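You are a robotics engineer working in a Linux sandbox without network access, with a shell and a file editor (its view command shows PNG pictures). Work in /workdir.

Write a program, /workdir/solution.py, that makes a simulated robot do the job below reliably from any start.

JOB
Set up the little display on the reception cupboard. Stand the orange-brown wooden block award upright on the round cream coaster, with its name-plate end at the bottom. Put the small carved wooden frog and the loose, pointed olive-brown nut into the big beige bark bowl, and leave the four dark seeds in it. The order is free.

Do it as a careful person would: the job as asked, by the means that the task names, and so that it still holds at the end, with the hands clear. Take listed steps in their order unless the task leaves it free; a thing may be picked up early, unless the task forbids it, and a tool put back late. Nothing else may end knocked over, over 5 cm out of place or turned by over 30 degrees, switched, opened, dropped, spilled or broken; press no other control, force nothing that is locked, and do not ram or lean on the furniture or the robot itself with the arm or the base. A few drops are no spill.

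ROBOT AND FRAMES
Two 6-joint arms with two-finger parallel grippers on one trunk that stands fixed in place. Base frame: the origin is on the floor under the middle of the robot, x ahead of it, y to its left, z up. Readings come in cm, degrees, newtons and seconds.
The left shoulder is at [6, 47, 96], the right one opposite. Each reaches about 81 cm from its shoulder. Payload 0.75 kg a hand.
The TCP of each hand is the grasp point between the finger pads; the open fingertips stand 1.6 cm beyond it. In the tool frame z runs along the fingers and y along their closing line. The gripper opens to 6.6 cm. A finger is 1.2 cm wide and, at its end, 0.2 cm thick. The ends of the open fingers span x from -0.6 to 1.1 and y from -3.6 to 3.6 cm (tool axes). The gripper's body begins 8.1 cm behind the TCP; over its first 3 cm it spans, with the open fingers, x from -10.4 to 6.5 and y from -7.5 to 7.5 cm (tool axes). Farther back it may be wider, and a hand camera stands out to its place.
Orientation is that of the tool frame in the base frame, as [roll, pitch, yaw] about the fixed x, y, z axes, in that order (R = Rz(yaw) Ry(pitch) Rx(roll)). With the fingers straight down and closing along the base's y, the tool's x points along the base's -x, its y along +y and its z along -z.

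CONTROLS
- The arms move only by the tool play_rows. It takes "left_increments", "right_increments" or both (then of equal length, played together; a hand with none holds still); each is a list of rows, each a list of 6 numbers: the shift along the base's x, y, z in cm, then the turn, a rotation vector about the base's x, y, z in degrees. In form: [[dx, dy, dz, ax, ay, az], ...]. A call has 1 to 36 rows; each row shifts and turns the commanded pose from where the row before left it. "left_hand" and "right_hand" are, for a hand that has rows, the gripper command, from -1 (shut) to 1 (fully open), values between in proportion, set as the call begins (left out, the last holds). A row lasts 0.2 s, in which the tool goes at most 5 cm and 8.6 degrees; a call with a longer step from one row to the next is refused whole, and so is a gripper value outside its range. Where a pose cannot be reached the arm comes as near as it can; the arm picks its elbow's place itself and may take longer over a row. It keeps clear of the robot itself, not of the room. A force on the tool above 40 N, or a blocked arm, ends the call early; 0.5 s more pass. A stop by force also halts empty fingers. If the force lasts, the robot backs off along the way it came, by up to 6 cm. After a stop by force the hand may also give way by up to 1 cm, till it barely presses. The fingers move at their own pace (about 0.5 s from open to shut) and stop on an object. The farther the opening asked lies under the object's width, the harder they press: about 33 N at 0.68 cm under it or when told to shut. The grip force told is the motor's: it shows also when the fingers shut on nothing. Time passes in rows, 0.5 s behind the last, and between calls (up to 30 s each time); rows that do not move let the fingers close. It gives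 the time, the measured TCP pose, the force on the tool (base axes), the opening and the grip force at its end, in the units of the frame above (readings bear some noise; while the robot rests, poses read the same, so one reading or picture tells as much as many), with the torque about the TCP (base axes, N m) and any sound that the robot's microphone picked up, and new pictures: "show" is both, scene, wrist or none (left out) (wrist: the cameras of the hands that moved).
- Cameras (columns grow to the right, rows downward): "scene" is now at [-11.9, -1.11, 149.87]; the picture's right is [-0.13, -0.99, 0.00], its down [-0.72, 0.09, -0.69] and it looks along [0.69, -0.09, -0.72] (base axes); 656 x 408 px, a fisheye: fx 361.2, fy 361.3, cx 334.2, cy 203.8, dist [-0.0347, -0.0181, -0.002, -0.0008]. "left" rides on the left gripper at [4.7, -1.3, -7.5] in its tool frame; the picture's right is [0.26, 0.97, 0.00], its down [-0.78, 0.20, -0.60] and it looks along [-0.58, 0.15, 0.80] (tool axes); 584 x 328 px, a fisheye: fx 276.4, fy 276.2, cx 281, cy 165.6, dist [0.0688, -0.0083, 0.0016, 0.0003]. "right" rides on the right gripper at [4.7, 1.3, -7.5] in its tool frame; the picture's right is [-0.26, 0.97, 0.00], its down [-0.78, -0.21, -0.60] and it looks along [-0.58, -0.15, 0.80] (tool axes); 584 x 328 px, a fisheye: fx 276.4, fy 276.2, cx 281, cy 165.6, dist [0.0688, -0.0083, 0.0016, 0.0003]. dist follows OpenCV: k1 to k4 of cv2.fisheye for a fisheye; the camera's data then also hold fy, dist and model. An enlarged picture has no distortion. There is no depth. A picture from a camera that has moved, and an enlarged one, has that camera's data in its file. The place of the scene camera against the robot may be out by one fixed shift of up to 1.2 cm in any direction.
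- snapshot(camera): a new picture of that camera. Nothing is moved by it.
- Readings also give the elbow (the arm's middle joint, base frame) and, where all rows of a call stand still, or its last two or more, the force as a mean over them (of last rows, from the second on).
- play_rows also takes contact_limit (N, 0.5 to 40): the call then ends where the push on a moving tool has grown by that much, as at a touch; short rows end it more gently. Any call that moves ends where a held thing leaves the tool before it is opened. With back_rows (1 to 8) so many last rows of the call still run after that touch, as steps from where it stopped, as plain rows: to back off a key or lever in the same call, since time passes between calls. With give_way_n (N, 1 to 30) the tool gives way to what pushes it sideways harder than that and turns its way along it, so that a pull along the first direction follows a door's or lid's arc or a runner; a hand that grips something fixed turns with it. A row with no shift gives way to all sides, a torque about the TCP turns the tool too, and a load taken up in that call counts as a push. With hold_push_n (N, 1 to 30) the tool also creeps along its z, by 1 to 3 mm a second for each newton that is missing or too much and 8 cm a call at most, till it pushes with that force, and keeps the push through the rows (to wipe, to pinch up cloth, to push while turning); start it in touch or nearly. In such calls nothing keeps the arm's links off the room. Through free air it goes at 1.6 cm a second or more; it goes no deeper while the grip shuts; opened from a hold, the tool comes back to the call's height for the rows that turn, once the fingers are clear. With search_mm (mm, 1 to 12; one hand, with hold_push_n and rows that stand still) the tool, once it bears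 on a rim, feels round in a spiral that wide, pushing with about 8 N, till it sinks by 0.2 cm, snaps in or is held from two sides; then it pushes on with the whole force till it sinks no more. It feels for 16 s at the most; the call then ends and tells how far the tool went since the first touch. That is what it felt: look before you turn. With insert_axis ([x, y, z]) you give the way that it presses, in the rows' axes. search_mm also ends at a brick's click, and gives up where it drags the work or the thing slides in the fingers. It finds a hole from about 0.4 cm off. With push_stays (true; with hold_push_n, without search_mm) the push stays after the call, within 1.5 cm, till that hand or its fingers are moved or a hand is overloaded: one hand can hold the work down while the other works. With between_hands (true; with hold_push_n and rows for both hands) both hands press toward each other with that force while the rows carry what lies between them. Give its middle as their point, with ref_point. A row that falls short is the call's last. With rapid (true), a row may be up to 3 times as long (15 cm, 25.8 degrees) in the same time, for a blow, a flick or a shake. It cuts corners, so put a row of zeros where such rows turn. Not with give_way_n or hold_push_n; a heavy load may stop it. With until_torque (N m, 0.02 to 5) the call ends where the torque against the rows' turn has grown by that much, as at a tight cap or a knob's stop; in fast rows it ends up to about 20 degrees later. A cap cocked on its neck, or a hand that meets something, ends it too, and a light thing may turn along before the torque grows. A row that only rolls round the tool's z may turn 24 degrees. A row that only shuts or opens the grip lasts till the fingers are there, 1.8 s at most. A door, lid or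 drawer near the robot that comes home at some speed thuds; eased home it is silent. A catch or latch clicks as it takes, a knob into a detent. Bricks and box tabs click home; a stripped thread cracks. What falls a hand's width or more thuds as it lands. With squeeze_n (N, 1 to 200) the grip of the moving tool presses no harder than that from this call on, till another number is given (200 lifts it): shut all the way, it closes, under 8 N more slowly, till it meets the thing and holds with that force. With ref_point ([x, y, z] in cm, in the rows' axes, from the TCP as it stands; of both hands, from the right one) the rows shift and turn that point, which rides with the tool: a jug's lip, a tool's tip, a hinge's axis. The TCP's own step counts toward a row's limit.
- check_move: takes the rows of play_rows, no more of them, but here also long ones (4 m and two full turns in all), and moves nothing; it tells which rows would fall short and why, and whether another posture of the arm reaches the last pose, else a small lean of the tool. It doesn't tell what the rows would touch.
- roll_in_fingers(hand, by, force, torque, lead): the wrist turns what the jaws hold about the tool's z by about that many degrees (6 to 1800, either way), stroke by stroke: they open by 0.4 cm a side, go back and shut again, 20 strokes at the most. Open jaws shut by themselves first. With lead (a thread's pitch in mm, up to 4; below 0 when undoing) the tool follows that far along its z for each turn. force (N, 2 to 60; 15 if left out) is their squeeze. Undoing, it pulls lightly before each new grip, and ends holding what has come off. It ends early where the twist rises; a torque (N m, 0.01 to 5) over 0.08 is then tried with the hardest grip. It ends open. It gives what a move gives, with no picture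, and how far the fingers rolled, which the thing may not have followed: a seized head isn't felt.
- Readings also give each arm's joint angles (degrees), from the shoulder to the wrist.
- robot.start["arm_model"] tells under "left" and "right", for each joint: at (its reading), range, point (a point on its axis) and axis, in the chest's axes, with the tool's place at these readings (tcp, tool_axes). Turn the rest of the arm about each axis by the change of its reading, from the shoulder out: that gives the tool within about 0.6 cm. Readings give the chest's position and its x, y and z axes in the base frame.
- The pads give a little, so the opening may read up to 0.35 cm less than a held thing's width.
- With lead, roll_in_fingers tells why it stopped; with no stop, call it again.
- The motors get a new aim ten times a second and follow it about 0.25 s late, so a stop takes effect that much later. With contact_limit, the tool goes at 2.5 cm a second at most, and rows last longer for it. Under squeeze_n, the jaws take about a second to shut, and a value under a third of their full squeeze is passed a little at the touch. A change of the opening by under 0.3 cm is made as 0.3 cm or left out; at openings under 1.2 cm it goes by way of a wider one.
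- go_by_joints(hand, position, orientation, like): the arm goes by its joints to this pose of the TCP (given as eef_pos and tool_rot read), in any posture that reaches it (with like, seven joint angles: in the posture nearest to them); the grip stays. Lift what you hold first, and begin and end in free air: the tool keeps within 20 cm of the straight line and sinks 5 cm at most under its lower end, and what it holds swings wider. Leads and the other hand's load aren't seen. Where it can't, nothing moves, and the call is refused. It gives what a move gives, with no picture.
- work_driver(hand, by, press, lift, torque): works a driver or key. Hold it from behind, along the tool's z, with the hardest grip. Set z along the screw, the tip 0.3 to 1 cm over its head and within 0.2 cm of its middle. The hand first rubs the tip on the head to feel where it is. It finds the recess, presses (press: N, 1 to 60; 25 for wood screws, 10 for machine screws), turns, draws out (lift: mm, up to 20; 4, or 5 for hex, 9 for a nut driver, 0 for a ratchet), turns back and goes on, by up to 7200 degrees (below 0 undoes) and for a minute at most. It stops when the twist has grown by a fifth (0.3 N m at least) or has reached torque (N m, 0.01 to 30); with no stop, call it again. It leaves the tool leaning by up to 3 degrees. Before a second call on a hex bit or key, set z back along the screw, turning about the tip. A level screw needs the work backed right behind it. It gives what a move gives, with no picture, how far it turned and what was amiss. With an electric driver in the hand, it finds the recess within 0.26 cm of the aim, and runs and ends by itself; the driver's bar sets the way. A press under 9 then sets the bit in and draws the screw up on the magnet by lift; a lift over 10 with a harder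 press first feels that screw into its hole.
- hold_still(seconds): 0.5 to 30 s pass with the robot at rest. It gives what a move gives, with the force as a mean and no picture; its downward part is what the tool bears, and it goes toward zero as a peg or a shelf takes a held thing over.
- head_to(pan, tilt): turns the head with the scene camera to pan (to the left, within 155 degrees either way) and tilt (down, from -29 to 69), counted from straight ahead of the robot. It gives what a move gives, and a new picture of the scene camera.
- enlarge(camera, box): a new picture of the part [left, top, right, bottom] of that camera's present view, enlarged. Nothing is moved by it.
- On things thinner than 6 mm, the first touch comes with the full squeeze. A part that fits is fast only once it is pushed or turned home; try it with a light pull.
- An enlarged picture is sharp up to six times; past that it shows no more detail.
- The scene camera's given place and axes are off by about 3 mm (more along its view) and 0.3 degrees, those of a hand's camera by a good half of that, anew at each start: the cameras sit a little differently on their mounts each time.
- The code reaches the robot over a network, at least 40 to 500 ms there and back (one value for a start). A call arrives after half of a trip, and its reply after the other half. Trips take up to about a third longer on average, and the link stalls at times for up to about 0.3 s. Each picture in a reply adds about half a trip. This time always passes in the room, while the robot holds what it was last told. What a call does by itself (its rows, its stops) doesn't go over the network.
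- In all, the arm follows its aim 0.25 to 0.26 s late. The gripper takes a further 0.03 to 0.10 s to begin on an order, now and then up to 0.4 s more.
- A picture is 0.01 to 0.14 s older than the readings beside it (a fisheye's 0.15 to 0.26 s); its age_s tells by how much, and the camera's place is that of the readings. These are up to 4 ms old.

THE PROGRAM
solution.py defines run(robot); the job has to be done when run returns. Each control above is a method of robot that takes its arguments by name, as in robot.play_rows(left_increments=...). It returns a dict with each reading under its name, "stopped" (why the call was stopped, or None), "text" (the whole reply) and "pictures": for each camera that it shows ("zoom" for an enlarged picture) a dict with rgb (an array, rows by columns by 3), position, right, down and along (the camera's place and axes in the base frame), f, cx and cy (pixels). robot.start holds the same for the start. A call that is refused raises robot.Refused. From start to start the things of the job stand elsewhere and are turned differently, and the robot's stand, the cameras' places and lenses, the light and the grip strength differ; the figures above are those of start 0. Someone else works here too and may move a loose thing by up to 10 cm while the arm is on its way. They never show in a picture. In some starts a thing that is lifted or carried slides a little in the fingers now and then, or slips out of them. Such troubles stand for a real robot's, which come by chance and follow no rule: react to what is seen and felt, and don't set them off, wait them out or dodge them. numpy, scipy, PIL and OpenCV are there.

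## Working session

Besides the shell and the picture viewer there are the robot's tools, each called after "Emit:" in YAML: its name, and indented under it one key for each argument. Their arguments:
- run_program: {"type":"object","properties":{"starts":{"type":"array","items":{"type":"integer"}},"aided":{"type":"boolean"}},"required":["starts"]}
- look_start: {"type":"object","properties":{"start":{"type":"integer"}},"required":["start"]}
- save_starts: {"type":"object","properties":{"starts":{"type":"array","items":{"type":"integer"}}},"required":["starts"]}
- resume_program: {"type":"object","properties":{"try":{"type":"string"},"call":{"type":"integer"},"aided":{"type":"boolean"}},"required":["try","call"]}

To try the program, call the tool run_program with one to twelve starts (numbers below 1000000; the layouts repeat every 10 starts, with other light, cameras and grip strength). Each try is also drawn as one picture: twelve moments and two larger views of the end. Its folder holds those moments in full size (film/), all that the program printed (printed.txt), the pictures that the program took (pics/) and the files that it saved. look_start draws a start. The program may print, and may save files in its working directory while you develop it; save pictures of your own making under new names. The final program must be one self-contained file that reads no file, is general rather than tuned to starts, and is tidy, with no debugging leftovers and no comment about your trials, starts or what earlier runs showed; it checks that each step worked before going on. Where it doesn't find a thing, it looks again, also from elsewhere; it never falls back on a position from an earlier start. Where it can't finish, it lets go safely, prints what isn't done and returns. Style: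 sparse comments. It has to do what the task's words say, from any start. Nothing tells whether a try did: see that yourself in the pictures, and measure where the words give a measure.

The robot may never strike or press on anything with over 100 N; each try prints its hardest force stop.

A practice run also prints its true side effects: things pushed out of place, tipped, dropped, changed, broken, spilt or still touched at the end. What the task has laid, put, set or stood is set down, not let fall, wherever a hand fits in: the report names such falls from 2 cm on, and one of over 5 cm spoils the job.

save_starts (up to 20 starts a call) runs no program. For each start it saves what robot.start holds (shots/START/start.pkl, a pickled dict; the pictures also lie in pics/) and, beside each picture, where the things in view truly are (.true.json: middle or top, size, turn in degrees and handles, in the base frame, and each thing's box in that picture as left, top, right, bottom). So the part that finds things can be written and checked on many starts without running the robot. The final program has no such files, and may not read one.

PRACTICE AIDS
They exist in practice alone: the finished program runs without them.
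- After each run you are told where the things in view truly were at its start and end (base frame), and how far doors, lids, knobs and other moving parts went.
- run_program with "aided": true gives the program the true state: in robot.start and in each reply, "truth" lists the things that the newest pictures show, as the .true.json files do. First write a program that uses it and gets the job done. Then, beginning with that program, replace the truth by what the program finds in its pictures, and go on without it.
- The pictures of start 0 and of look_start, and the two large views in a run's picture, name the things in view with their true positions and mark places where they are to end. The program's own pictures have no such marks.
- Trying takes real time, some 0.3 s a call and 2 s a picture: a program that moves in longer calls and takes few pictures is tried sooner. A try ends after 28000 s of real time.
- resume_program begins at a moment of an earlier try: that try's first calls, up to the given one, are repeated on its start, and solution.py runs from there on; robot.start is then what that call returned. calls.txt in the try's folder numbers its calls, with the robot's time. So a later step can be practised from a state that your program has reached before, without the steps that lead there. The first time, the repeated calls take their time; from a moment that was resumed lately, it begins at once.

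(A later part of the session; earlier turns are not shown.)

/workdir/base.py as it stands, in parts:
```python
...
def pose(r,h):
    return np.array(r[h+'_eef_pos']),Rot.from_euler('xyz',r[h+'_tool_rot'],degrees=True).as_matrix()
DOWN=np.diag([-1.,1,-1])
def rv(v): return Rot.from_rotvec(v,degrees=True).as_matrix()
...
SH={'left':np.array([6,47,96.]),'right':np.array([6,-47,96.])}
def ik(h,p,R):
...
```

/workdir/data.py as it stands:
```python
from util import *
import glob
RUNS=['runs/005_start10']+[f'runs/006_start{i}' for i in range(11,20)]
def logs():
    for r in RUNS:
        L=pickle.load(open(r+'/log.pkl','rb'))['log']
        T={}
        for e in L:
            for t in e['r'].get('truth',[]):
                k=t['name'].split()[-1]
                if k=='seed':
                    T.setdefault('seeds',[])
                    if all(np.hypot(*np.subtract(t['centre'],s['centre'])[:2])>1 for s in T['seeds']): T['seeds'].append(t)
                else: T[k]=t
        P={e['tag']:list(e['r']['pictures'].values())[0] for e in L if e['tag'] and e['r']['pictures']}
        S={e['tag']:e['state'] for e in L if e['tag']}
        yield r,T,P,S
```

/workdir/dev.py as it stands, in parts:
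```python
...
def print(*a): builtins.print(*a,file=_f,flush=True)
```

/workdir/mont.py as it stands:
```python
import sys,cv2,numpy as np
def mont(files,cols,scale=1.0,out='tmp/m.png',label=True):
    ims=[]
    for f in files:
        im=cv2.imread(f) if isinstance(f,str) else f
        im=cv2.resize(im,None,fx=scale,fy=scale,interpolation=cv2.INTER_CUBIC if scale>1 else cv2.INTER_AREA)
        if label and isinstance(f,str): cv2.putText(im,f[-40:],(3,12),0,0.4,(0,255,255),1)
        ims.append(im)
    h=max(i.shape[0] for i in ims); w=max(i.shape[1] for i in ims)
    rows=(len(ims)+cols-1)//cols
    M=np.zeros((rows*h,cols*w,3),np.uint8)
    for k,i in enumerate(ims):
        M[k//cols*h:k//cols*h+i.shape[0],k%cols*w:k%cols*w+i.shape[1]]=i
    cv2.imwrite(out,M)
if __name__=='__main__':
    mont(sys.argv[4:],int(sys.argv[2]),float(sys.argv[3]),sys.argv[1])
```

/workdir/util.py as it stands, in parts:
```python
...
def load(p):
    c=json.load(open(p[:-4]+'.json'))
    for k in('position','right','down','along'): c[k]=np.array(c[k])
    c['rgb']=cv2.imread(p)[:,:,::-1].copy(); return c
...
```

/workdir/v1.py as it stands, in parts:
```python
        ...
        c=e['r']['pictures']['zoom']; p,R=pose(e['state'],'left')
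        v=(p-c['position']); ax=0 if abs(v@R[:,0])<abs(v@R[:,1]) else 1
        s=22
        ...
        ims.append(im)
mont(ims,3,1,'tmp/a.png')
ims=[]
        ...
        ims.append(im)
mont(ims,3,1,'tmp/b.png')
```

```bash
cd /workdir; python3 - <<'E'
from data import *
np.set_printoptions(precision=2,suppress=True,linewidth=170)
allr=[]
for r in RUNS+['runs/007_start2']:
    D=pickle.load(open(r+'/log.pkl','rb')); s=D['start']
    for h in SH:
        p,R=pose(s,h); qm0=ik(h,p,R)[0]; R=DOWN; p=p+[0,0,0]
        rows=[]
        for e in D['log']:
            inc=e['args'].get(h+'_increments')
            if inc is None: continue
            if e['r']['stopped']: break
            for d in inc: p=p+d[:3]; R=rv(d[3:])@R
            qc=ik(h,p,R)[0]; qm=ik(h,*pose(e['r'],h))[0]
            if qc is None or qm is None: break
            rows.append(np.r_[qm-qm0,qc-qm]); qm0=qm
        rows=np.array(rows)
        if len(rows)==0: continue
        if '007' in r:
            for x in rows: print(x[:6],x[6:])
            continue
        out=[]
        for j in range(6):
            a=rows[rows[:,j]>1,6+j]; b=rows[rows[:,j]<-1,6+j]
            out.append('%5.2f/%5.2f'%(np.median(a) if len(a) else np.nan,np.median(b) if len(b) else np.nan))
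        print(r[-7:],h[0],' | '.join(out))
E
```

```text
start10 l  0.11/ 0.12 |  0.47/-0.68 |  0.50/-0.46 |  1.17/ 0.11 | -1.21/-1.04 |  0.16/-1.62
start10 r  0.17/-0.47 |  0.89/-1.05 |  0.46/-0.09 | -0.37/-0.35 | -1.01/-1.57 | -0.10/-0.06
start11 l  0.43/ 0.42 |  0.91/-0.53 |  0.96/-0.24 | -0.42/-2.46 | -0.97/-1.54 |  2.81/ 0.57
start11 r  0.41/ 0.11 |  1.10/-0.97 |  1.00/-0.10 | -1.32/-0.85 | -1.64/-1.68 |  0.95/ 1.12
start12 l  0.35/ 0.23 |  0.74/-0.35 |  0.42/-0.62 | -4.09/-2.10 | -0.90/-1.34 |  2.19/ 0.88
start12 r  0.36/-0.27 |  0.84/-1.16 |  0.77/-0.28 | -0.49/-0.46 | -1.17/-1.84 |  0.73/ 0.26
start13 l  0.28/ 0.13 |  0.47/-0.44 |  0.83/ 0.29 | -6.65/-0.85 | -1.50/-1.72 |  0.45/ 0.79
start13 r  0.98/ 0.30 |  1.07/-0.32 |  0.06/-0.76 | -2.06/  nan | -0.74/-1.02 |  1.67/ 1.01
start14 l  0.44/ 0.20 |  1.12/-0.19 |  0.72/-0.19 | -8.83/-0.91 | -1.26/-2.05 |  0.97/ 0.98
start14 r  0.14/-0.34 |  0.76/-1.28 |  0.56/-0.28 | -0.68/-0.21 | -0.93/-1.11 |  0.13/ 0.06
start15 l  0.40/ 0.10 |  0.33/-0.91 |  0.98/-0.19 | -0.36/-0.49 | -0.74/-1.09 |  0.68/ 0.50
start15 r  0.65/ 0.41 |  1.21/-0.99 |  0.18/-0.40 | -1.52/-0.77 | -0.78/-1.25 |  0.95/ 1.14
start16 l  0.21/ 0.23 |  1.09/-0.59 |  0.40/-0.70 | -1.70/-0.45 | -1.46/-1.42 |  0.59/ 0.42
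start16 r  0.59/ 0.08 |  0.99/-0.28 |  0.49/-0.34 | -1.39/-1.61 |   nan/-1.73 |  1.30/ 0.43
start17 l  0.41/-0.10 |  0.74/-1.09 |  0.49/-0.51 | -1.34/-0.98 | -1.07/-1.15 |  0.99/ 0.89
start17 r  0.37/-0.03 |  0.71/-1.29 |  0.62/-0.27 | -1.23/-0.72 | -0.61/-1.00 |  0.66/ 0.48
start18 l  0.19/-0.24 |  0.44/-0.95 |  0.64/ 0.34 | -1.63/-2.45 | -1.18/-1.51 |  2.56/-0.17
start18 r  0.47/ 0.08 |  1.07/-0.83 |  0.54/-1.33 | -1.17/  nan |   nan/-1.17 |  1.00/ 0.69
start19 l  0.23/-0.05 |  0.89/-0.83 |  0.38/-0.61 | -2.06/-0.81 | -1.09/-1.48 |  0.57/ 0.84
start19 r  0.42/ 0.26 |  0.88/-0.43 | -0.12/-0.93 | -0.93/  nan |   nan/-1.15 |  0.65/ 0.21
[-11.52   5.63  19.59   1.27 -41.1  -52.23] [ 0.16  0.53  0.44 -0.45 -1.38  0.36]
[  0.27   8.25   4.44  -1.16 -12.59   0.84] [ 0.32  0.7   0.29 -0.73 -1.37  0.85]
[-0.    0.02 -0.01  0.    0.09 -0.01] [ 0.32  0.4   0.22 -0.73 -1.11  0.85]
[ 0.01 -0.    0.01 -0.    0.1   0.01] [ 0.32  0.13  0.14 -0.73 -0.86  0.84]
[ 0.03  0.   -0.01 -0.    0.51  0.03] [ 0.29 -0.14  0.07 -0.72 -1.01  0.8 ]
[ 0.05 -0.02  0.03 -0.17  0.29  0.17] [ 0.24 -0.39 -0.05 -0.55 -0.95  0.62]
[ 0.05 -0.03  0.05 -0.02 -0.02  0.07] [ 0.19 -0.09 -0.01 -0.54 -1.28  0.56]
[ 0.03  0.    0.01 -0.02 -0.31  0.04] [ 0.16  0.18  0.06 -0.52 -1.33  0.53]
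[-0.02  0.03 -0.01 -0.   -0.32 -0.01] [ 0.18  0.43  0.15 -0.53 -1.37  0.55]
[-0.01  0.    0.15 -0.   -0.36 -0.  ] [ 0.18  0.7   0.07 -0.53 -1.36  0.56]
[-0.03 -0.03  0.29  0.01 -0.16 -0.04] [-0.03  0.48  0.24 -0.44 -1.41  0.29]
[-0.33 -0.    0.37  0.13 -0.16 -0.42] [ 0.06  0.24  0.34 -0.47 -1.47  0.39]
[-0.17 -0.01  0.48  0.07 -0.27 -0.22] [-0.02  0.01  0.31 -0.44 -1.41  0.29]
[-0.29  0.01  0.55  0.12 -0.25 -0.37] [ 0.03 -0.24  0.22 -0.45 -1.37  0.35]
[-0.    0.05 -0.09 -0.    0.14  0.  ] [ 0.27 -0.05 -0.14 -0.56 -1.3   0.67]
[ 0.21  0.   -0.01 -0.12 -0.09  0.39] [ 0.31  0.19 -0.59 -0.54 -1.    0.59]
[ 0.18 -0.01 -0.12  0.09  0.03  0.11] [ 0.37  0.45 -0.93 -0.73 -0.82  0.8 ]
[ 0.35 -0.04 -0.43 -0.1   0.27  0.31] [ 0.26  0.74 -0.96 -0.73 -0.87  0.79]
[ 0.01  0.08 -0.51 -0.01  0.23  0.02] [ 0.04  0.95 -0.98 -0.63 -0.85  0.5 ]
[-0.25  0.3  -0.74 -0.06  0.44 -0.19] [ 0.08  0.94 -0.79 -0.48 -1.05  0.42]
[-0.1   0.36 -0.5   0.04  0.14 -0.12] [-0.02  0.87 -0.83 -0.43 -0.94  0.28]
[-0.3   0.25 -0.39  0.11  0.14 -0.38] [ 0.07  0.92 -0.99 -0.46 -0.82  0.39]
[ 0.    0.01  0.    0.   -0.01 -0.  ] [ 0.28  0.61 -0.44 -0.54 -1.06  0.66]
[ 0.18  0.07  0.05 -0.07  0.09  0.23] [ 0.3   0.25  0.06 -0.56 -1.4   0.7 ]
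[ 0.22 -0.04  0.49 -0.08 -0.24  0.27] [ 0.29  0.01  0.11 -0.57 -1.41  0.69]
[ 0.21  0.02  0.57 -0.07 -0.29  0.27] [ 0.28 -0.3   0.08 -0.59 -1.37  0.7 ]
[ 0.26  3.33  1.37 -0.26 -7.3   0.56] [ 0.14  1.19 -0.37 -0.46 -1.    0.43]
[-0.04  1.5   0.08  0.45 -0.08 -0.8 ] [ 0.04  1.19 -0.99 -0.62 -0.48  0.79]
[-0.17  0.05 -0.08  0.03  0.13 -0.1 ] [ 0.11  1.13 -1.49 -0.84 -0.12  1.27]
```

```bash
cd /workdir; mkdir -p src; cat > src/00_head.py <<'E'
"""Sets up the display on the reception cupboard: award on the coaster, frog and nut in the bowl.

Things are found by fitting their outlines to the head camera's pictures. Near a thing, the hand
camera is fitted to that map, which gives the hand's true pose. Lengths are in cm, angles in degrees.
"""
import itertools

import cv2
import numpy as np
from scipy.spatial.transform import Rotation

TOP = 70.0
UP = np.array([0.0, 0.0, 1.0])
DOWN = np.diag([-1.0, 1.0, -1.0])


def turn(*vector):
    vector = vector[0] if len(vector) == 1 else vector
    return Rotation.from_rotvec(vector, degrees=True).as_matrix()


def rotvec(rot):
    return Rotation.from_matrix(rot).as_rotvec(degrees=True)


def norm(v):
    return np.linalg.norm(v, axis=-1)


def unit(v):
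    return v / (norm(v)[..., None] + 1e-9)


def grid(*axes):
    return np.stack(np.meshgrid(*axes, indexing='ij'), -1).reshape(-1, len(axes)).astype(float)


def span(low, high, step):
    return np.arange(low, high + step / 2, step)


E
cat > src/10_shapes.py <<'E'
# ---------------------------------------------------------------- shapes
# outline(eye) gives points, tangents and weights of the edges seen from the eye; distance(points)
# is the signed distance to the surface. Both are in the shape's own frame.

def box_distance(points, half):
    q = np.abs(points) - half
    return norm(np.maximum(q, 0)) + np.minimum(q.max(-1), 0)


def ring(radius, z, count, weight=1.0):
    a = np.arange(count) * 2 * np.pi / count
    c, s = np.cos(a), np.sin(a)
    return (np.stack([radius * c, radius * s, z + 0 * a], 1), np.stack([-s, c, 0 * a], 1),
            np.full(count, weight))


def joined(parts):
    return tuple(np.concatenate(column) for column in zip(*parts))


class Prism:
    """A bevelled board: a clockwise x-z profile, drawn out along y."""

    def __init__(self, profile, thickness, bevel, spacing):
        profile = np.array(profile, float)
        self.half = np.array([np.ptp(profile[:, 0]), thickness, np.ptp(profile[:, 1])]) / 2
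        self.bevel = bevel
        corners = np.insert(profile, 1, 0, axis=1)
        normals = np.cross(unit(np.roll(corners, -1, 0) - corners), [0, 1, 0])
        before = np.roll(normals, 1, 0)
        corners = corners - bevel * (normals + before) / (1 + (normals * before).sum(1))[:, None]
        side = np.array([0, 1.0, 0])
        depth = side * (thickness / 2 - bevel)
        edges = []
        for a, b, n, m in zip(corners, np.roll(corners, -1, 0), normals, before):
            edges += [(a + depth, b + depth, n, side), (a - depth, b - depth, n, -side)]
            if np.cross(m, n)[1] > 0:
                edges.append((a - depth, a + depth, n, m))
        rows = []
        for a, b, n, m in edges:
            count = max(1, round(norm(b - a) / spacing))
            rows += [(a + (b - a) * (i + 0.5) / count, unit(b - a), n, m) for i in range(count)]
        self.points, self.tangents, self.first, self.second = map(np.array, zip(*rows))
        self.core = np.vstack([0.6 * corners, [0, 0, 0]])

    def outline(self, eye):
        look = unit(eye - self.points)
        one, two = (look * self.first).sum(1) > 0, (look * self.second).sum(1) > 0
        rim, seen = one != two, one | two
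        mean = unit(self.first + self.second)
        across = unit(np.cross(self.tangents, look))
        across *= np.sign((across * mean).sum(1))[:, None]
        points = self.points + self.bevel * np.where(rim[:, None], across, mean)
        return points[seen], self.tangents[seen], np.where(rim, 1.0, 0.45)[seen]

    def distance(self, points):
        return box_distance(points, self.half)


class Egg:
    """An ellipsoid that narrows toward +x."""

    def __init__(self, half, taper, count):
        self.half, self.taper, self.count = np.array(half), taper, count
        self.core = np.vstack([np.eye(3), -np.eye(3)]) * self.half * 0.4

    def outline(self, eye):
        eye = eye / self.half
        far = max(norm(eye), 1.1)
        u = unit(np.cross(eye, [0.31, 0.52, 0.01]))
        circle = ring(np.sqrt(1 - far ** -2), 1 / far, self.count)[0]
        points = circle @ np.stack([u, np.cross(unit(eye), u), unit(eye)])
        points[:, 1:] *= 1 - self.taper * points[:, :1]
        points *= self.half
        return points, unit(np.roll(points, -1, 0) - np.roll(points, 1, 0)), np.ones(self.count)

    def distance(self, points):
        girth = self.half[1]
        return norm(np.maximum(np.abs(points) - [self.half[0] - girth, 0, 0], 0)) - girth


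class Disc:
    half = np.array([4.0, 4.0, 0.25])
    core = ring(3.0, 0.25, 8)[0]

    def outline(self, eye):
        return ring(3.97, 0.2, 40)

    def distance(self, points):
        flat = np.stack([norm(points[..., :2]), points[..., 2]], -1)
        return box_distance(flat, self.half[1:])


class Bowl:
    half = np.array([13.1, 13.1, 3.9])
    core = ring(11.8, 3.7, 24)[0]
    floor = 1.2

    def outline(self, eye):
        return joined([ring(12.3, 3.75, 44, 0.6), ring(11.3, 3.75, 44, 0.6)])

    def distance(self, points):
        r, z = norm(points[..., :2]), points[..., 2]
        wall = box_distance(np.stack([r - 12.15, z], -1), np.array([0.3, 3.2])) - 0.75
        return np.minimum(wall, np.maximum(r - 12, z + self.half[2] - self.floor))


class Cupboard:
    """Origin on the top's front edge, x toward the screen that hangs over the top."""
    half = np.zeros(3)
    screen, sill = 27.3, 10.0
    lines = ((0, 0, 0.7), (0, -2.5, 0.4), (screen, sill, 1.0), (screen, sill + 4, 0.7))

    def outline(self, eye):
        y = span(-36, 36, 2.0)
        return joined([(np.stack([x + 0 * y, y, z + 0 * y], 1), np.tile([0, 1.0, 0], (len(y), 1)),
                        weight + 0 * y) for x, z, weight in self.lines])

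    def distance(self, points):
        gap = np.stack([self.screen - points[..., 0], self.sill - points[..., 2]], -1)
        return norm(np.maximum(gap, 0)) + np.minimum(gap.max(-1), 0)


SHAPES = {
    'award': Prism([(-3.75, -6.25), (-3.75, 6.25), (3.75, 6.25), (3.75, -6.25)], 4.0, 0.4, 1.0),
    'frog': Prism([(-3.85, -2.5), (-2.7, 0.25), (0.45, 1.4), (1.5, 2.4), (2.6, 2.25), (3.85, 0.75),
                   (2.1, -0.9), (3.15, -2.5)], 2.4, 0.2, 0.6),
    'nut': Egg((2.55, 1.38, 1.2), 0.12, 36),
    'seed': Egg((1.8, 1.8, 1.3), 0.0, 16),
    'coaster': Disc(),
    'bowl': Bowl(),
    'cupboard': Cupboard(),
}


class Thing:
    def __init__(self, kind, pos, rot=np.eye(3), score=0.0):
        self.kind, self.shape = kind, SHAPES[kind]
        self.pos, self.rot, self.score = np.array(pos, float), rot, score

    def at(self, pos, rot=None):
        return Thing(self.kind, pos, self.rot if rot is None else rot, self.score)

    def local(self, points):
        return (points - self.pos) @ self.rot

    def outline(self, eye):
        points, tangents, weights = self.shape.outline(self.local(eye))
        return points @ self.rot.T + self.pos, tangents @ self.rot.T, weights

    def distance(self, points):
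        return self.shape.distance(self.local(points))

    @property
    def yaw(self):
        return np.degrees(np.arctan2(self.rot[1, 0], self.rot[0, 0]))


E
cat > src/20_vision.py <<'E'
# ---------------------------------------------------------------- pictures

class View:
    """One picture with its camera; `blind` marks the pixels that the robot itself covers."""
    BINS = 12

    def __init__(self, picture):
        self.pos = np.array(picture['position'], float)
        axes = np.stack([picture[k] for k in ('right', 'down', 'along')], 1)
        self.rot = Rotation.from_matrix(axes).as_matrix()
        self.focal = np.array([picture['f'], picture.get('fy', picture['f'])])
        self.centre = np.array([picture['cx'], picture['cy']])
        self.dist = picture.get('dist')
        self.rgb = picture['rgb']
        self.size = np.array(self.rgb.shape[1::-1])
        self.blind = np.zeros(self.rgb.shape[:2], bool)
        self.log = np.log(cv2.GaussianBlur(self.rgb.astype(np.float32), (0, 0), 1.0) + 12)
        self.responses = {}

    def project(self, points):
        c = (points - self.pos) @ self.rot
        if self.dist is None:
            return c[..., :2] / np.maximum(c[..., 2:], 1e-3) * self.focal + self.centre
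        r = np.hypot(c[..., 0], c[..., 1]) + 1e-9
        angle = np.minimum(np.arctan2(r, c[..., 2]), 1.6)
        bent = angle * np.polyval([*self.dist[::-1], 1], angle * angle)
        return c[..., :2] * (bent / r)[..., None] * self.focal + self.centre

    def pixels(self, uv):
        """Rows, columns, and whether the picture shows the room there."""
        u, v = np.rint(uv[..., 0]).astype(np.int32), np.rint(uv[..., 1]).astype(np.int32)
        column, row = np.clip(u, 2, self.size[0] - 3), np.clip(v, 2, self.size[1] - 3)
        return row, column, (u == column) & (v == row) & ~self.blind[row, column]

    def normals(self, points, tangents):
        along = unit(self.project(points + 0.05 * tangents) - self.project(points))
        return np.stack([-along[..., 1], along[..., 0]], -1)

    def scale(self, point):
        return self.focal[0] / norm(point - self.pos)

    def response(self, slack):
        """Per edge direction: how much of a sharp edge lies within `slack` pixels, from 0 to 1."""
        slack = int(np.clip(round(slack), 1, 9))
        if 0 not in self.responses:
            sharp = cv2.GaussianBlur(self.log, (0, 0), 0.8) - 0.8 * cv2.GaussianBlur(self.log, (0, 0), 4)
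            gx, gy = (cv2.Sobel(sharp, -1, *d, scale=1 / 8) for d in ((1, 0), (0, 1)))
            xx, yy, xy = (cv2.GaussianBlur(g.sum(2), (0, 0), 1.2) for g in (gx * gx, gy * gy, gx * gy))
            power = np.hypot(xx - yy, 2 * xy)
            level = max(9 * np.median(power), 6e-5)
            strength = np.where(self.blind, 0, power / (power + level)).astype(np.float32)
            doubled = np.arctan2(2 * xy, xx - yy)
            self.responses[0] = [strength * np.maximum(np.cos(doubled - 2 * np.pi * i / self.BINS), 0) ** 3
                                 for i in range(self.BINS)]
        if slack not in self.responses:
            disc = cv2.getStructuringElement(cv2.MORPH_ELLIPSE, (2 * slack + 1,) * 2)
            self.responses[slack] = np.stack([cv2.blur(cv2.dilate(r, disc), (slack | 1,) * 2)
                                              for r in self.responses[0]])
        return self.responses[slack]

    def support(self, points, normals, weights, slack):
        """Mean edge response under each set of points, and the share of them that is in sight."""
        row, column, seen = self.pixels(self.project(points))
        bins = np.rint(np.arctan2(normals[..., 1], normals[..., 0]) / np.pi * self.BINS).astype(int)
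        weight = seen * weights
        total = (self.response(slack)[bins % self.BINS, row, column] * weight).sum(-1)
        return total / (weight.sum(-1) + 1e-6), weight.sum(-1) / (weights.sum() + 1e-6)

    def nearest_edges(self, uv, normals, reach):
        """Offset along each normal to the likeliest edge, and how clear that edge is."""
        steps = np.arange(-reach - 1, reach + 2)
        sideways = np.stack([normals[:, 1], -normals[:, 0]], 1)
        profile = 0
        for shift in (-2, 0, 2):
            at = ((uv + shift * sideways)[:, None] + steps[:, None] * normals[:, None]).astype(np.float32)
            profile = profile + cv2.remap(self.log, at[..., 0], at[..., 1], cv2.INTER_LINEAR,
                                          borderMode=cv2.BORDER_REPLICATE) / 3
        slope = norm(np.gradient(profile, axis=1))
        mid = slope[:, 1:-1]
        clear = mid ** 2 / (mid ** 2 + 0.025 ** 2) * self.pixels(at[:, 1:-1])[2]
        clear *= (mid >= slope[:, :-2]) & (mid >= slope[:, 2:])
        best = np.argmax(clear * np.exp(-(steps[1:-1] / reach) ** 2), 1)
        i = np.arange(len(uv))
        a, b, c = slope[i, best], slope[i, best + 1], slope[i, best + 2]
        return steps[best + 1] + np.clip((a - c) / (2 * (a - 2 * b + c) - 1e-9), -0.5, 0.5), clear[i, best]


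def hidden(points, eye, things):
    """Which points have one of the things between them and the eye."""
    rays = points[:, None] + unit(eye - points)[:, None] * span(0.9, 22, 0.7)[:, None]
    blocked = np.zeros(len(points), bool)
    near = span(0.9, 22, 0.7) < norm(eye - points)[:, None]
    for thing in things:
        blocked |= ((thing.distance(rays) < 0) & near).any(1)
    return blocked


def edges_of(view, things, others=()):
    """The outlines of the things, without what the view cannot show of them."""
    parts = []
    for thing in things:
        points, tangents, weights = thing.outline(view.pos)
        rest = [t for t in (*things, *others) if t is not thing and t.kind not in ('cupboard', 'coaster')]
        keep = ~hidden(points, view.pos, rest)
        parts.append((points[keep], tangents[keep], weights[keep]))
    return joined(parts)


def align(view, things, pivot, spread, reaches, others=(), start=None):
    """Fits one rigid motion of the things about the pivot to the picture's edges.

    `spread` is how far each shift and turn is expected to go; returns the turn and the shift.
    """
    rot, shift = start or (np.eye(3), np.zeros(3))
    prior = 1 / (np.array(spread) + 1e-4) ** 2
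    for reach in reaches:
        moved = [t.at(rot @ (t.pos - pivot) + pivot + shift, rot @ t.rot) for t in things]
        points, tangents, weights = edges_of(view, moved, others)
        uv = view.project(points)
        seen = view.pixels(uv)[2]
        if seen.sum() < 8:
            break
        points, uv, weights = points[seen], uv[seen], weights[seen]
        normals = view.normals(points, tangents[seen])
        offsets, clear = view.nearest_edges(uv, normals, reach)
        pull = np.stack([((view.project(points + 0.01 * e) - uv) * normals).sum(1) * 100 for e in np.eye(3)], 1)
        jacobian = np.hstack([pull, np.radians(np.cross(points - pivot - shift, pull))])
        state, step = np.r_[shift, rotvec(rot)], np.zeros(6)
        for width in (0.8 * reach, 0.5 * reach, 0.35 * reach):
            w = 0.1 * weights * clear / (1 + ((offsets - jacobian @ step) / max(width, 1)) ** 2) ** 2
            step = np.linalg.solve(jacobian.T @ (w[:, None] * jacobian) + np.diag(prior),
                                   jacobian.T @ (w * offsets) - prior * state)
        rot, shift = turn(step[3:]) @ rot, shift + step[:3]
    return rot, shift


def refined(view, thing, spread, reaches, others=()):
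    rot, shift = align(view, [thing], thing.pos, spread, reaches, others)
    return thing.at(thing.pos + shift, rot @ thing.rot)


E
cat > lib.py <<'E'
import glob
for f in sorted(glob.glob('/workdir/src/*.py')): exec(compile(open(f).read(),f,'exec'))
from mont import mont
import pickle
np.set_printoptions(precision=2,suppress=True,linewidth=170)
def true_things(T):
    W={}
    for k in('award','frog','nut','coaster','bowl'):
        t=T[k]; W[k]=Thing(k,t['centre'][:2]+[70+SHAPES[k].half[2]],turn(0,0,t['yaw']+(90 if k=='nut' else 0)))
    off=W['bowl'].pos-[53.6,-17.3,73.9]
    W['cupboard']=Thing('cupboard',np.array([34.3,0,70])+off,turn(0,0,6.2))
    for i,t in enumerate(T.get('seeds',[])): W[f'seed{i}']=Thing('seed',t['centre'])
    return W
def draw(view,things,s=1,col=(0,255,0),im=None):
    if im is None:
        im=cv2.resize(np.ascontiguousarray(view.rgb[:,:,::-1]),None,fx=s,fy=s,interpolation=cv2.INTER_CUBIC)
    if things:
        p,t,w=edges_of(view,list(things))
        uv=view.project(p); ok=view.pixels(uv)[2]
        for (u,v) in uv[ok]: cv2.circle(im,(int((u+.5)*s),int((v+.5)*s)),1,col,-1)
    return im
E
python3 - <<'E'
from lib import *
from data import logs
ims=[]
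for r,T,P,S in logs():
    W=true_things(T)
    v=View(P['ovL'])
    # coarse shift by the coaster
    p,t,w=W['coaster'].outline(v.pos); n=v.normals(p,t)
    G=grid(span(-2.5,2.5,.25),span(-2.5,2.5,.25),[0])
    d=G[np.argmax(v.support(p+G[:,None],n,w,2)[0])]
    line=r[-7:]
    for k,pic in [('coaster','ovL'),('award','award'),('nut','nut'),('frog','frog'),('bowl','bowl'),('cupboard','ovL'),('cupboard','ovR')]:
        if pic not in P: continue
        v=View(P[pic]); th=W[k].at(W[k].pos+d)
        f=refined(v,th,[1,1 if k!='cupboard' else 0,0,0,0,10 if k not in('coaster','bowl') else 0],[12,10,8,6,4,4,3])
        line+=' %s %s %.1f'%(k[:3],(f.pos-W[k].pos)[:2],f.yaw-W[k].yaw)
        if r[-1] in '03':
            im=draw(v,[f]); 
            if k in('award','nut','frog'): im=cv2.resize(im[148:508,148:508],(656,656))
            if pic!='ovR' and k!='coaster' and k!='bowl': ims.append(im)
    print(line)
mont(ims,4,.75,'tmp/a.png')
E
```

```text
start10 coa [-0.38  0.45] 0.0 awa [-0.37  0.55] -3.2 nut [-0.13  0.55] 1.7 fro [-0.15  0.59] -0.5 bow [-0.03  0.66] -0.0 cup [-0.27  0.5 ] -0.0 cup [-0.29  0.5 ] 0.1
start11 coa [0.87 0.9 ] 0.0 awa [0.61 0.91] -2.3 nut [0.66 0.86] -0.6 fro [0.8  0.86] 0.2 bow [1.24 0.87] -0.0 cup [0.77 1.  ] -0.3 cup [0.74 1.  ] -0.1
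start12 coa [0.51 0.12] 0.0 awa [0.49 0.17] 0.2 nut [0.45 0.25] -5.6 fro [0.64 0.24] 3.8 bow [0.92 0.08] 0.0 cup [0.58 0.25] -0.1 cup [0.64 0.25] 0.1
start13 coa [1.14 0.24] 0.0 awa [0.91 0.16] -1.4 nut [1.47 0.39] -2.3 fro [ 0.97 -0.02] 2.1 bow [1.19 0.29] 0.0 cup [0.97 0.25] -0.3 cup [0.98 0.25] -0.1
start14 coa [-0.3 -0.6] 0.0 awa [-0.64 -0.55] -0.8 nut [ 0.11 -0.49] -3.4 fro [-0.71 -0.31] 2.4 bow [-0.47 -0.62] 0.0 cup [-0.36 -0.75] -0.5 cup [-0.33 -0.75] -0.4
start15 coa [-0.18 -0.1 ] 0.0 awa [-0.27  0.1 ] 0.1 nut [ 0.57 -0.01] 2.7 fro [0.17 0.  ] 0.5 bow [ 0.39 -0.16] 0.0 cup [-0.1  0. ] 0.0 cup [-0.07  0.  ] 0.2
start16 coa [0.98 0.4 ] 0.0 awa [0.89 0.35] -3.4 nut [1.12 0.53] -6.5 fro [1.08 0.33] -0.1 bow [1.54 0.33] -0.0 cup [1.43 0.5 ] 0.7 cup [0.93 0.5 ] -0.0
start17 coa [ 0.55 -0.04] 0.0 awa [ 0.38 -0.14] -2.4 nut [ 0.57 -0.04] -2.4 fro [ 0.47 -0.04] -2.6 bow [ 1.01 -0.1 ] -0.0 cup [0.53 0.  ] -0.2 cup [0.51 0.  ] -0.1
start18 coa [0.43 0.03] 0.0 awa [ 0.26 -0.02] -3.4 nut [ 0.8  -0.01] 1.3 fro [0.51 0.26] 0.1 bow [ 0.6  -0.03] 0.0 cup [ 0.45 -0.  ] -0.2 cup [ 0.42 -0.  ] -0.0
start19 coa [-0.31  0.5 ] 0.0 awa [-0.54  0.38] 0.7 nut [-0.15  0.23] -2.6 fro [-0.65  0.52] -1.4 bow [-0.23  0.52] -0.0 cup [-0.5  0.5] -0.5 cup [-0.47  0.5 ] -0.4
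```

View /workdir/tmp/a.png

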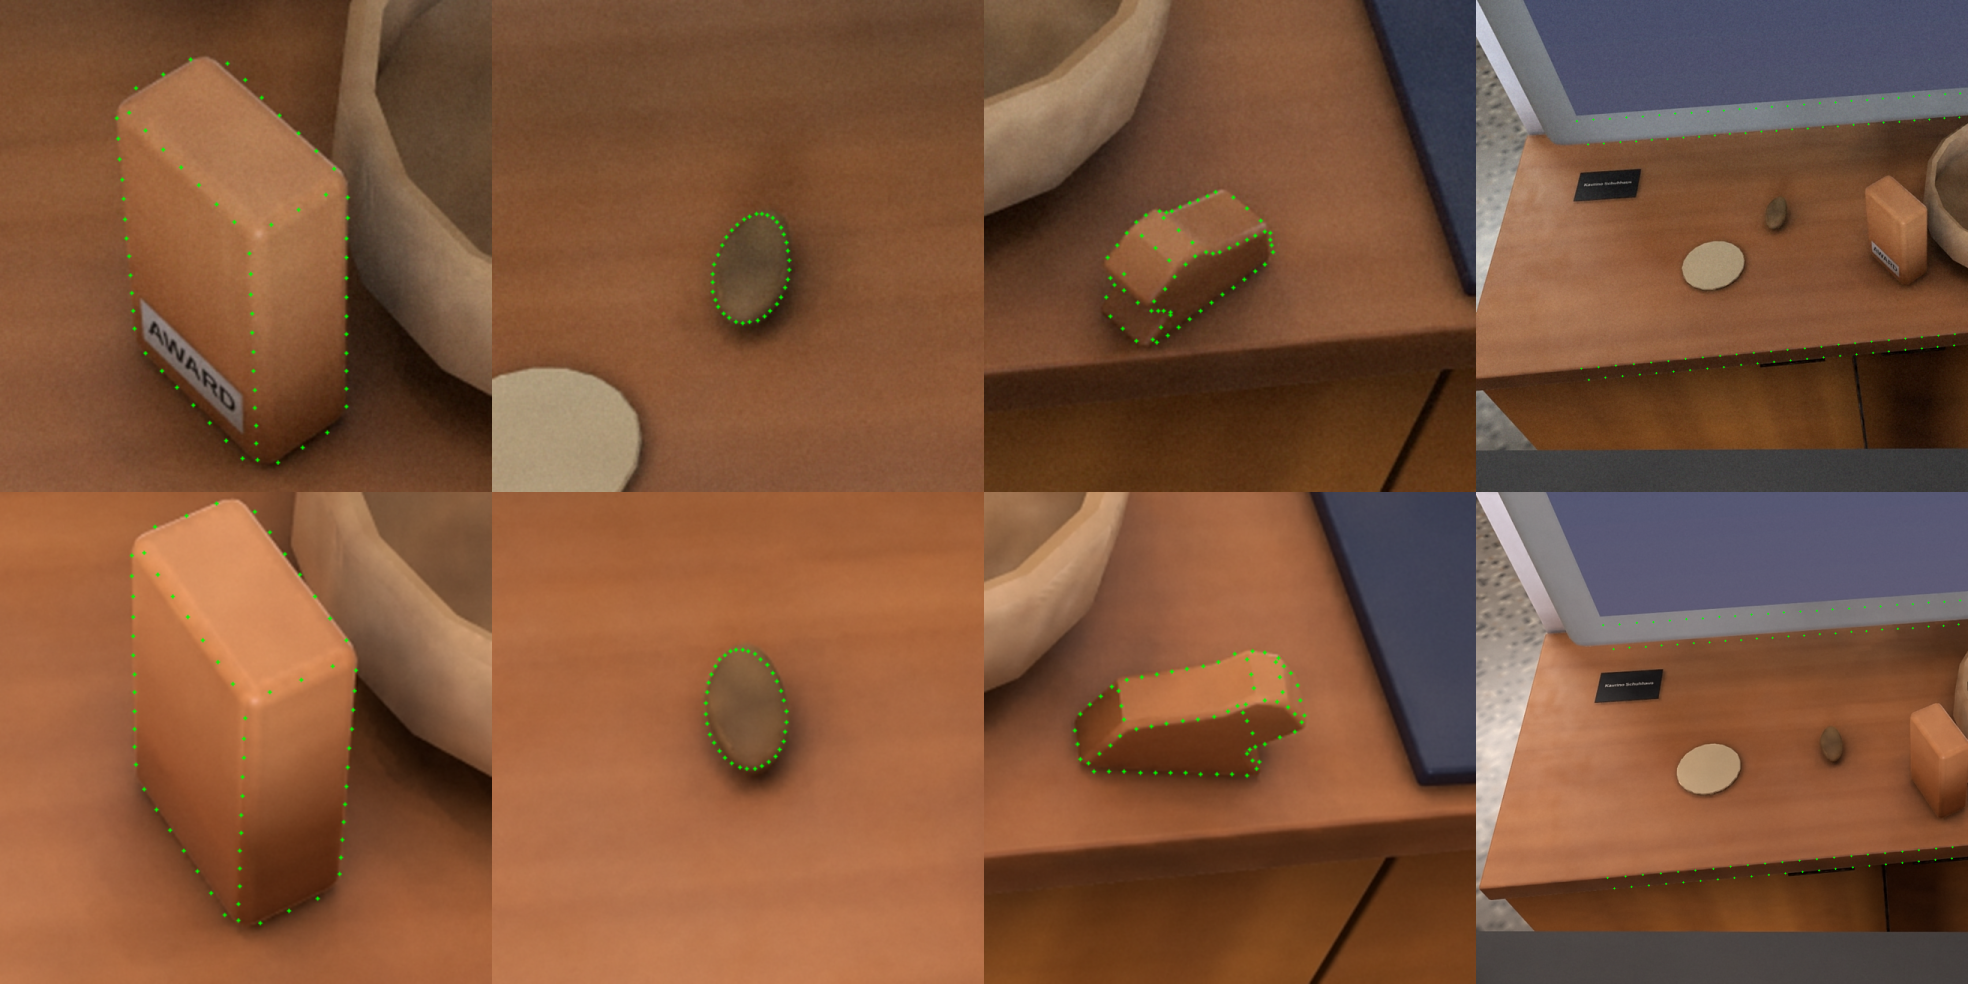

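```bash
cd /workdir; cat > calib.py <<'E'
from lib import *
from data import logs
from scipy.optimize import minimize
from scipy.ndimage import map_coordinates
import sys
D=list(logs())
def gradmaps(v):
    g=cv2.GaussianBlur(v.log,(0,0),1.0)
    return cv2.Sobel(g,-1,1,0,scale=1/8),cv2.Sobel(g,-1,0,1,scale=1/8)
def sc(v,G,th,others):
    p,t,w=th.outline(v.pos); uv=v.project(p).astype(np.float32); n=v.normals(p,t)
    gx,gy=(cv2.remap(g,uv[None,:,0],uv[None,:,1],cv2.INTER_CUBIC)[0] for g in G)
    d=norm(gx*n[:,:1]+gy*n[:,1:])
    return (np.sqrt(d+.003)*w).sum()/w.sum()
def calib(kind,make,x0,step):
    items=[]
    for r,T,P,S in D:
        if kind not in P: continue
        W=true_things(T); v=View(P[kind]); vc=View(P['ovL'])
        p,t,w=W['coaster'].outline(vc.pos); n=vc.normals(p,t)
        G=grid(span(-2.5,2.5,.25),span(-2.5,2.5,.25),[0]); d=G[np.argmax(vc.support(p+G[:,None],n,w,2)[0])]
        th=refined(v,W[kind].at(W[kind].pos+d),[1,1,0,0,0,0],[12,10,8,6,4,4,3])
        items.append([v,gradmaps(v),th])
    x=np.array(x0,float)
    for it in range(3):
        for I in items:
            v,G,th=I; th.shape=SHAPES[kind]=make(x)
            f=lambda d:-sc(v,G,th.at(th.pos+[d[0],d[1],0]),())
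            d=minimize(f,[0,0],method='Nelder-Mead',options=dict(initial_simplex=[[-.1,-.1],[.15,0],[0,.15]],xatol=.01,fatol=1e-4)).x
            I[2]=th.at(th.pos+[d[0],d[1],0])
        def F(x):
            SHAPES[kind]=make(x)
            return -np.mean([sc(v,G,th.at(th.pos),()) for v,G,th in items])
        for j in range(len(x)):
            c=[x+np.eye(len(x))[j]*k*step[j] for k in range(-5,6)]
            x=c[int(np.argmin([F(y) for y in c]))]
        print(kind,x,F(x))
    return [(v,th.at(th.pos)) for v,G,th in items]
a=calib('award',lambda x:Prism([(-x[0],-x[1]),(-x[0],x[1]),(x[0],x[1]),(x[0],-x[1])],x[2],x[3],0.3),[3.75,6.25,4,.4],[.03,.03,.05,.05])
f=calib('frog',lambda x:Prism(x[:16].reshape(8,2),x[16],x[17],0.2),[-3.85,-2.5,-2.7,.25,.45,1.4,1.5,2.4,2.6,2.25,3.85,.75,2.1,-.9,3.15,-2.5,2.4,.2],[.04]*17+[.02])
n=calib('nut',lambda x:Egg(x[:3],x[3],60),[2.55,1.38,1.2,.12],[.04,.03,.03,.03])
ims=[]
for L,w in((a,170),(f,110),(n,85)):
    for v,th in L[1:5]:
        u=v.project(th.pos).astype(int)
        ims.append(cv2.resize(draw(v,[th])[u[1]-w:u[1]+w,u[0]-w:u[0]+w],(400,400),interpolation=cv2.INTER_CUBIC))
mont(ims,4,1,'tmp/a.png')
ims=[]
for i,k in((0,'ovL'),(0,'ovR'),(5,'ovR'),(0,'hand_award'),(5,'hand_frog'),(3,'hand_nut')):
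    v=View(D[i][2][k]); v.response(1); ims.append(cv2.cvtColor((np.max(v.responses[0],0)*255).astype(np.uint8),cv2.COLOR_GRAY2BGR)[100*('ov' in k):][:380])
mont(ims,3,1,'tmp/b.png')
E
python3 calib.py
```

```text
award [3.69 6.31 3.95 0.4 ] -0.2802640044159904
award [3.66 6.34 3.95 0.4 ] -0.29106273867084065
award [3.66 6.34 3.95 0.4 ] -0.29190656045485835
frog [-3.81 -2.7  -2.74  0.21  0.49  1.4   1.46  2.4   2.64  2.21  3.81  0.87  2.18 -0.7   3.19 -2.7   2.44  0.2 ] -0.3012464738671824
frog [-3.81 -2.74 -2.74  0.21  0.49  1.4   1.46  2.4   2.64  2.21  3.81  0.87  2.18 -0.7   3.15 -2.74  2.48  0.2 ] -0.30829857401855765
frog [-3.81 -2.66 -2.74  0.21  0.53  1.4   1.46  2.4   2.64  2.21  3.81  0.87  2.18 -0.7   3.15 -2.74  2.48  0.2 ] -0.30878460570292215
nut [2.59 1.35 1.2  0.06] -0.21690634747878876
nut [2.59 1.35 1.23 0.03] -0.22016432359589383
nut [2.59 1.32 1.29 0.  ] -0.2223773184012392
```

View /workdir/tmp/a.png

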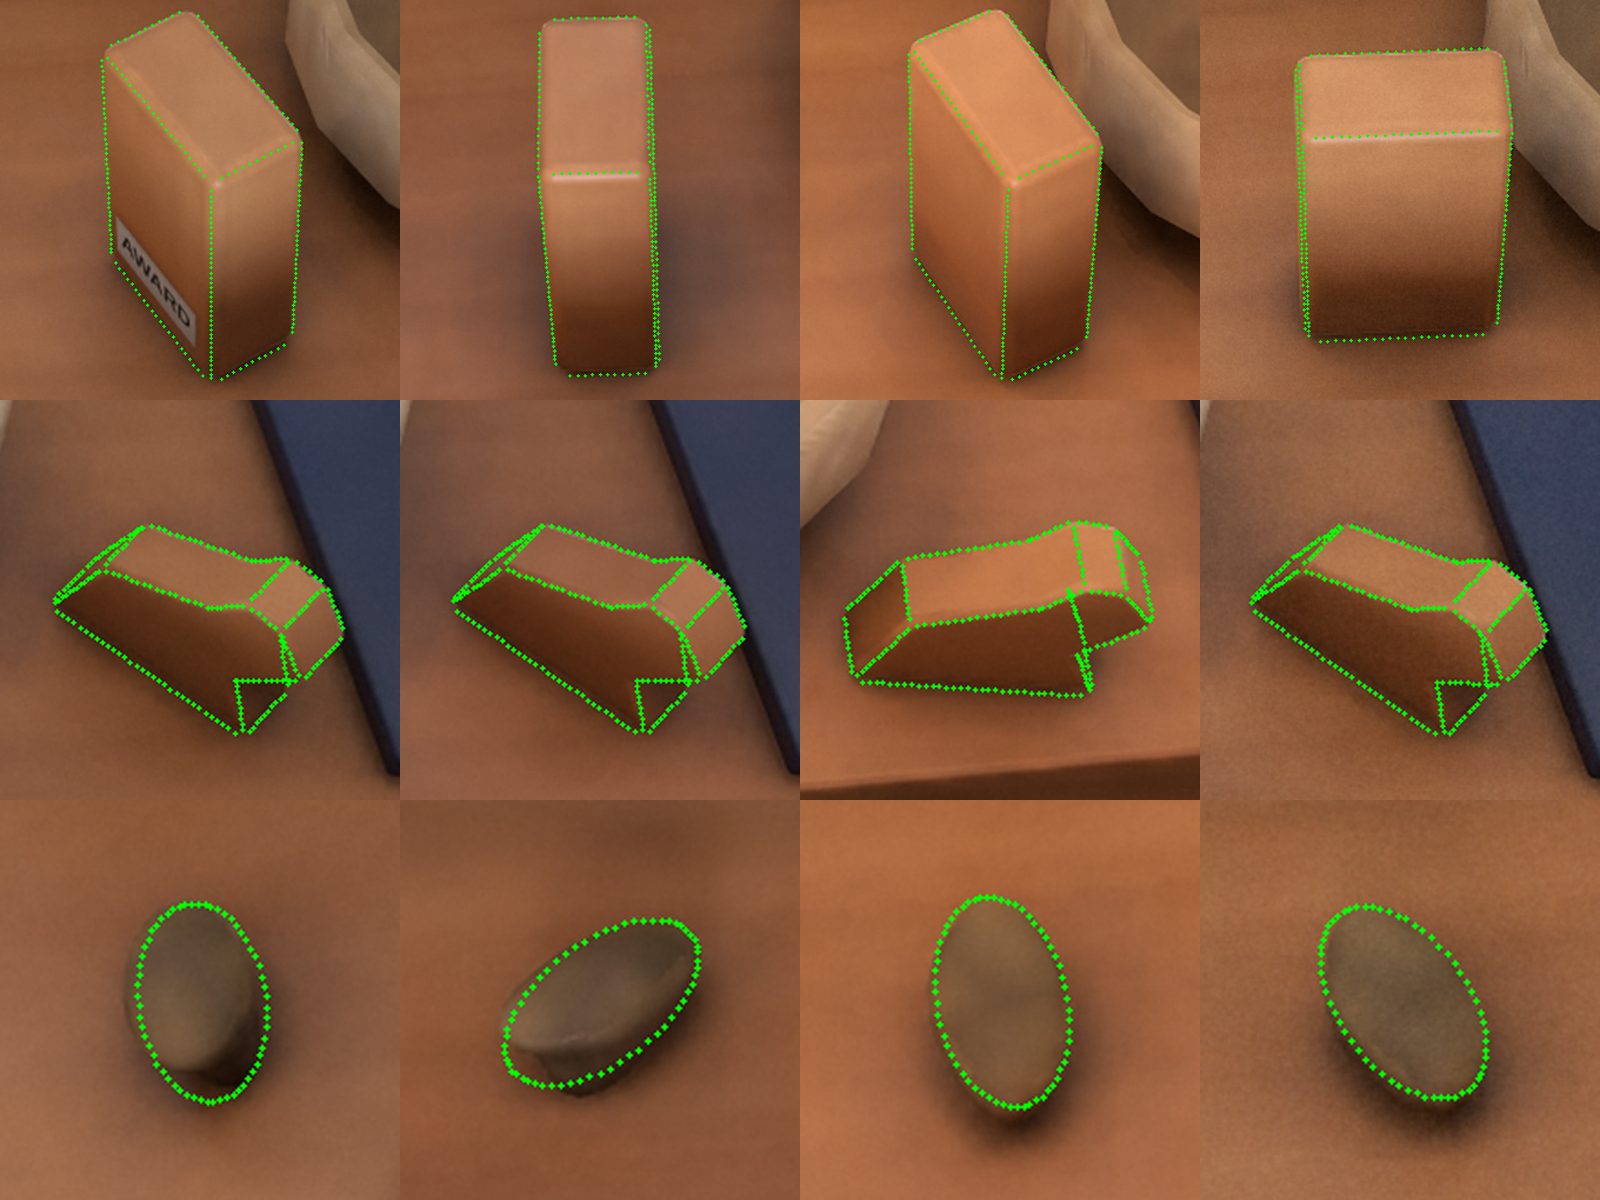

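View /workdir/tmp/b.png

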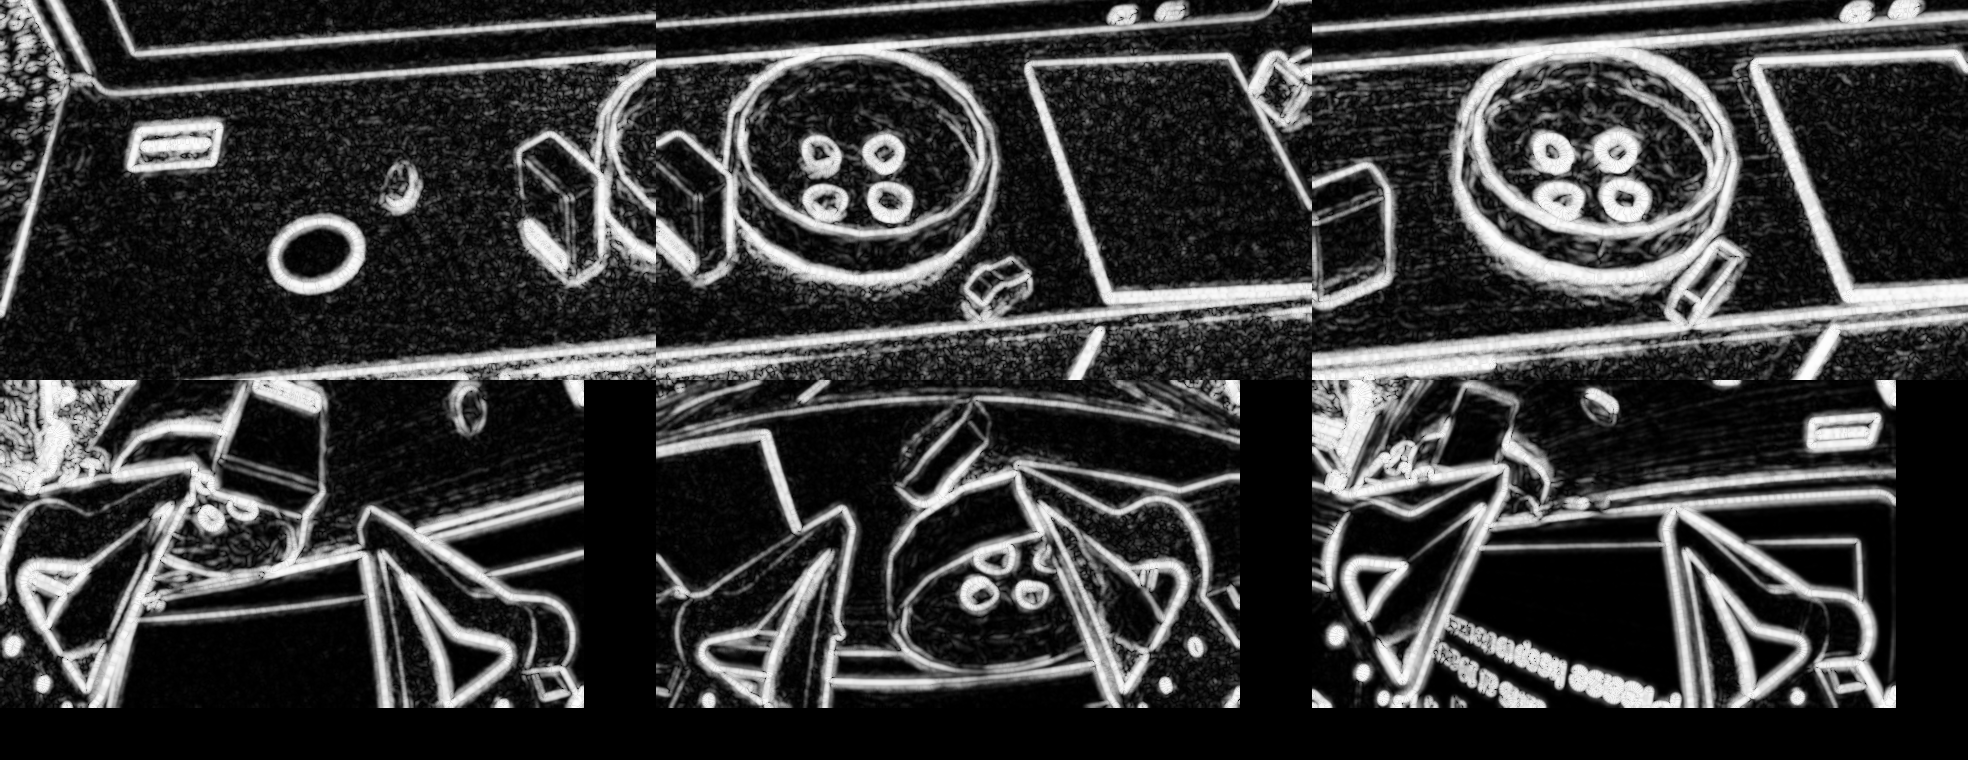

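```bash
cd /workdir; python3 - <<'E'
from lib import *
from data import logs
ims=[]
for r,T,P,S in logs():
    W=true_things(T)
    for k in('nut',):
        if k not in P: continue
        v=View(P[k]); th=W['nut']; u=v.project(th.pos).astype(int); w=85
        c=View(P['ovL']); 
        im=cv2.resize(v.rgb[u[1]-w:u[1]+w,u[0]-w:u[0]+w,::-1],(340,340),interpolation=cv2.INTER_CUBIC)
        im=np.clip(im*(150/np.median(im[...,2])),0,255).astype(np.uint8)
        a=(v.project(th.pos+th.rot[:,0]*2.55)-v.project(th.pos))*2
        cv2.arrowedLine(im,(40,40),tuple((40+a*.3).astype(int)),(0,255,0),2); cv2.putText(im,r[-2:],(300,20),0,.6,(255,255,255))
        ims.append(im)
mont(ims,5,1,'tmp/a.png')
E
```

```text
(no output)
```

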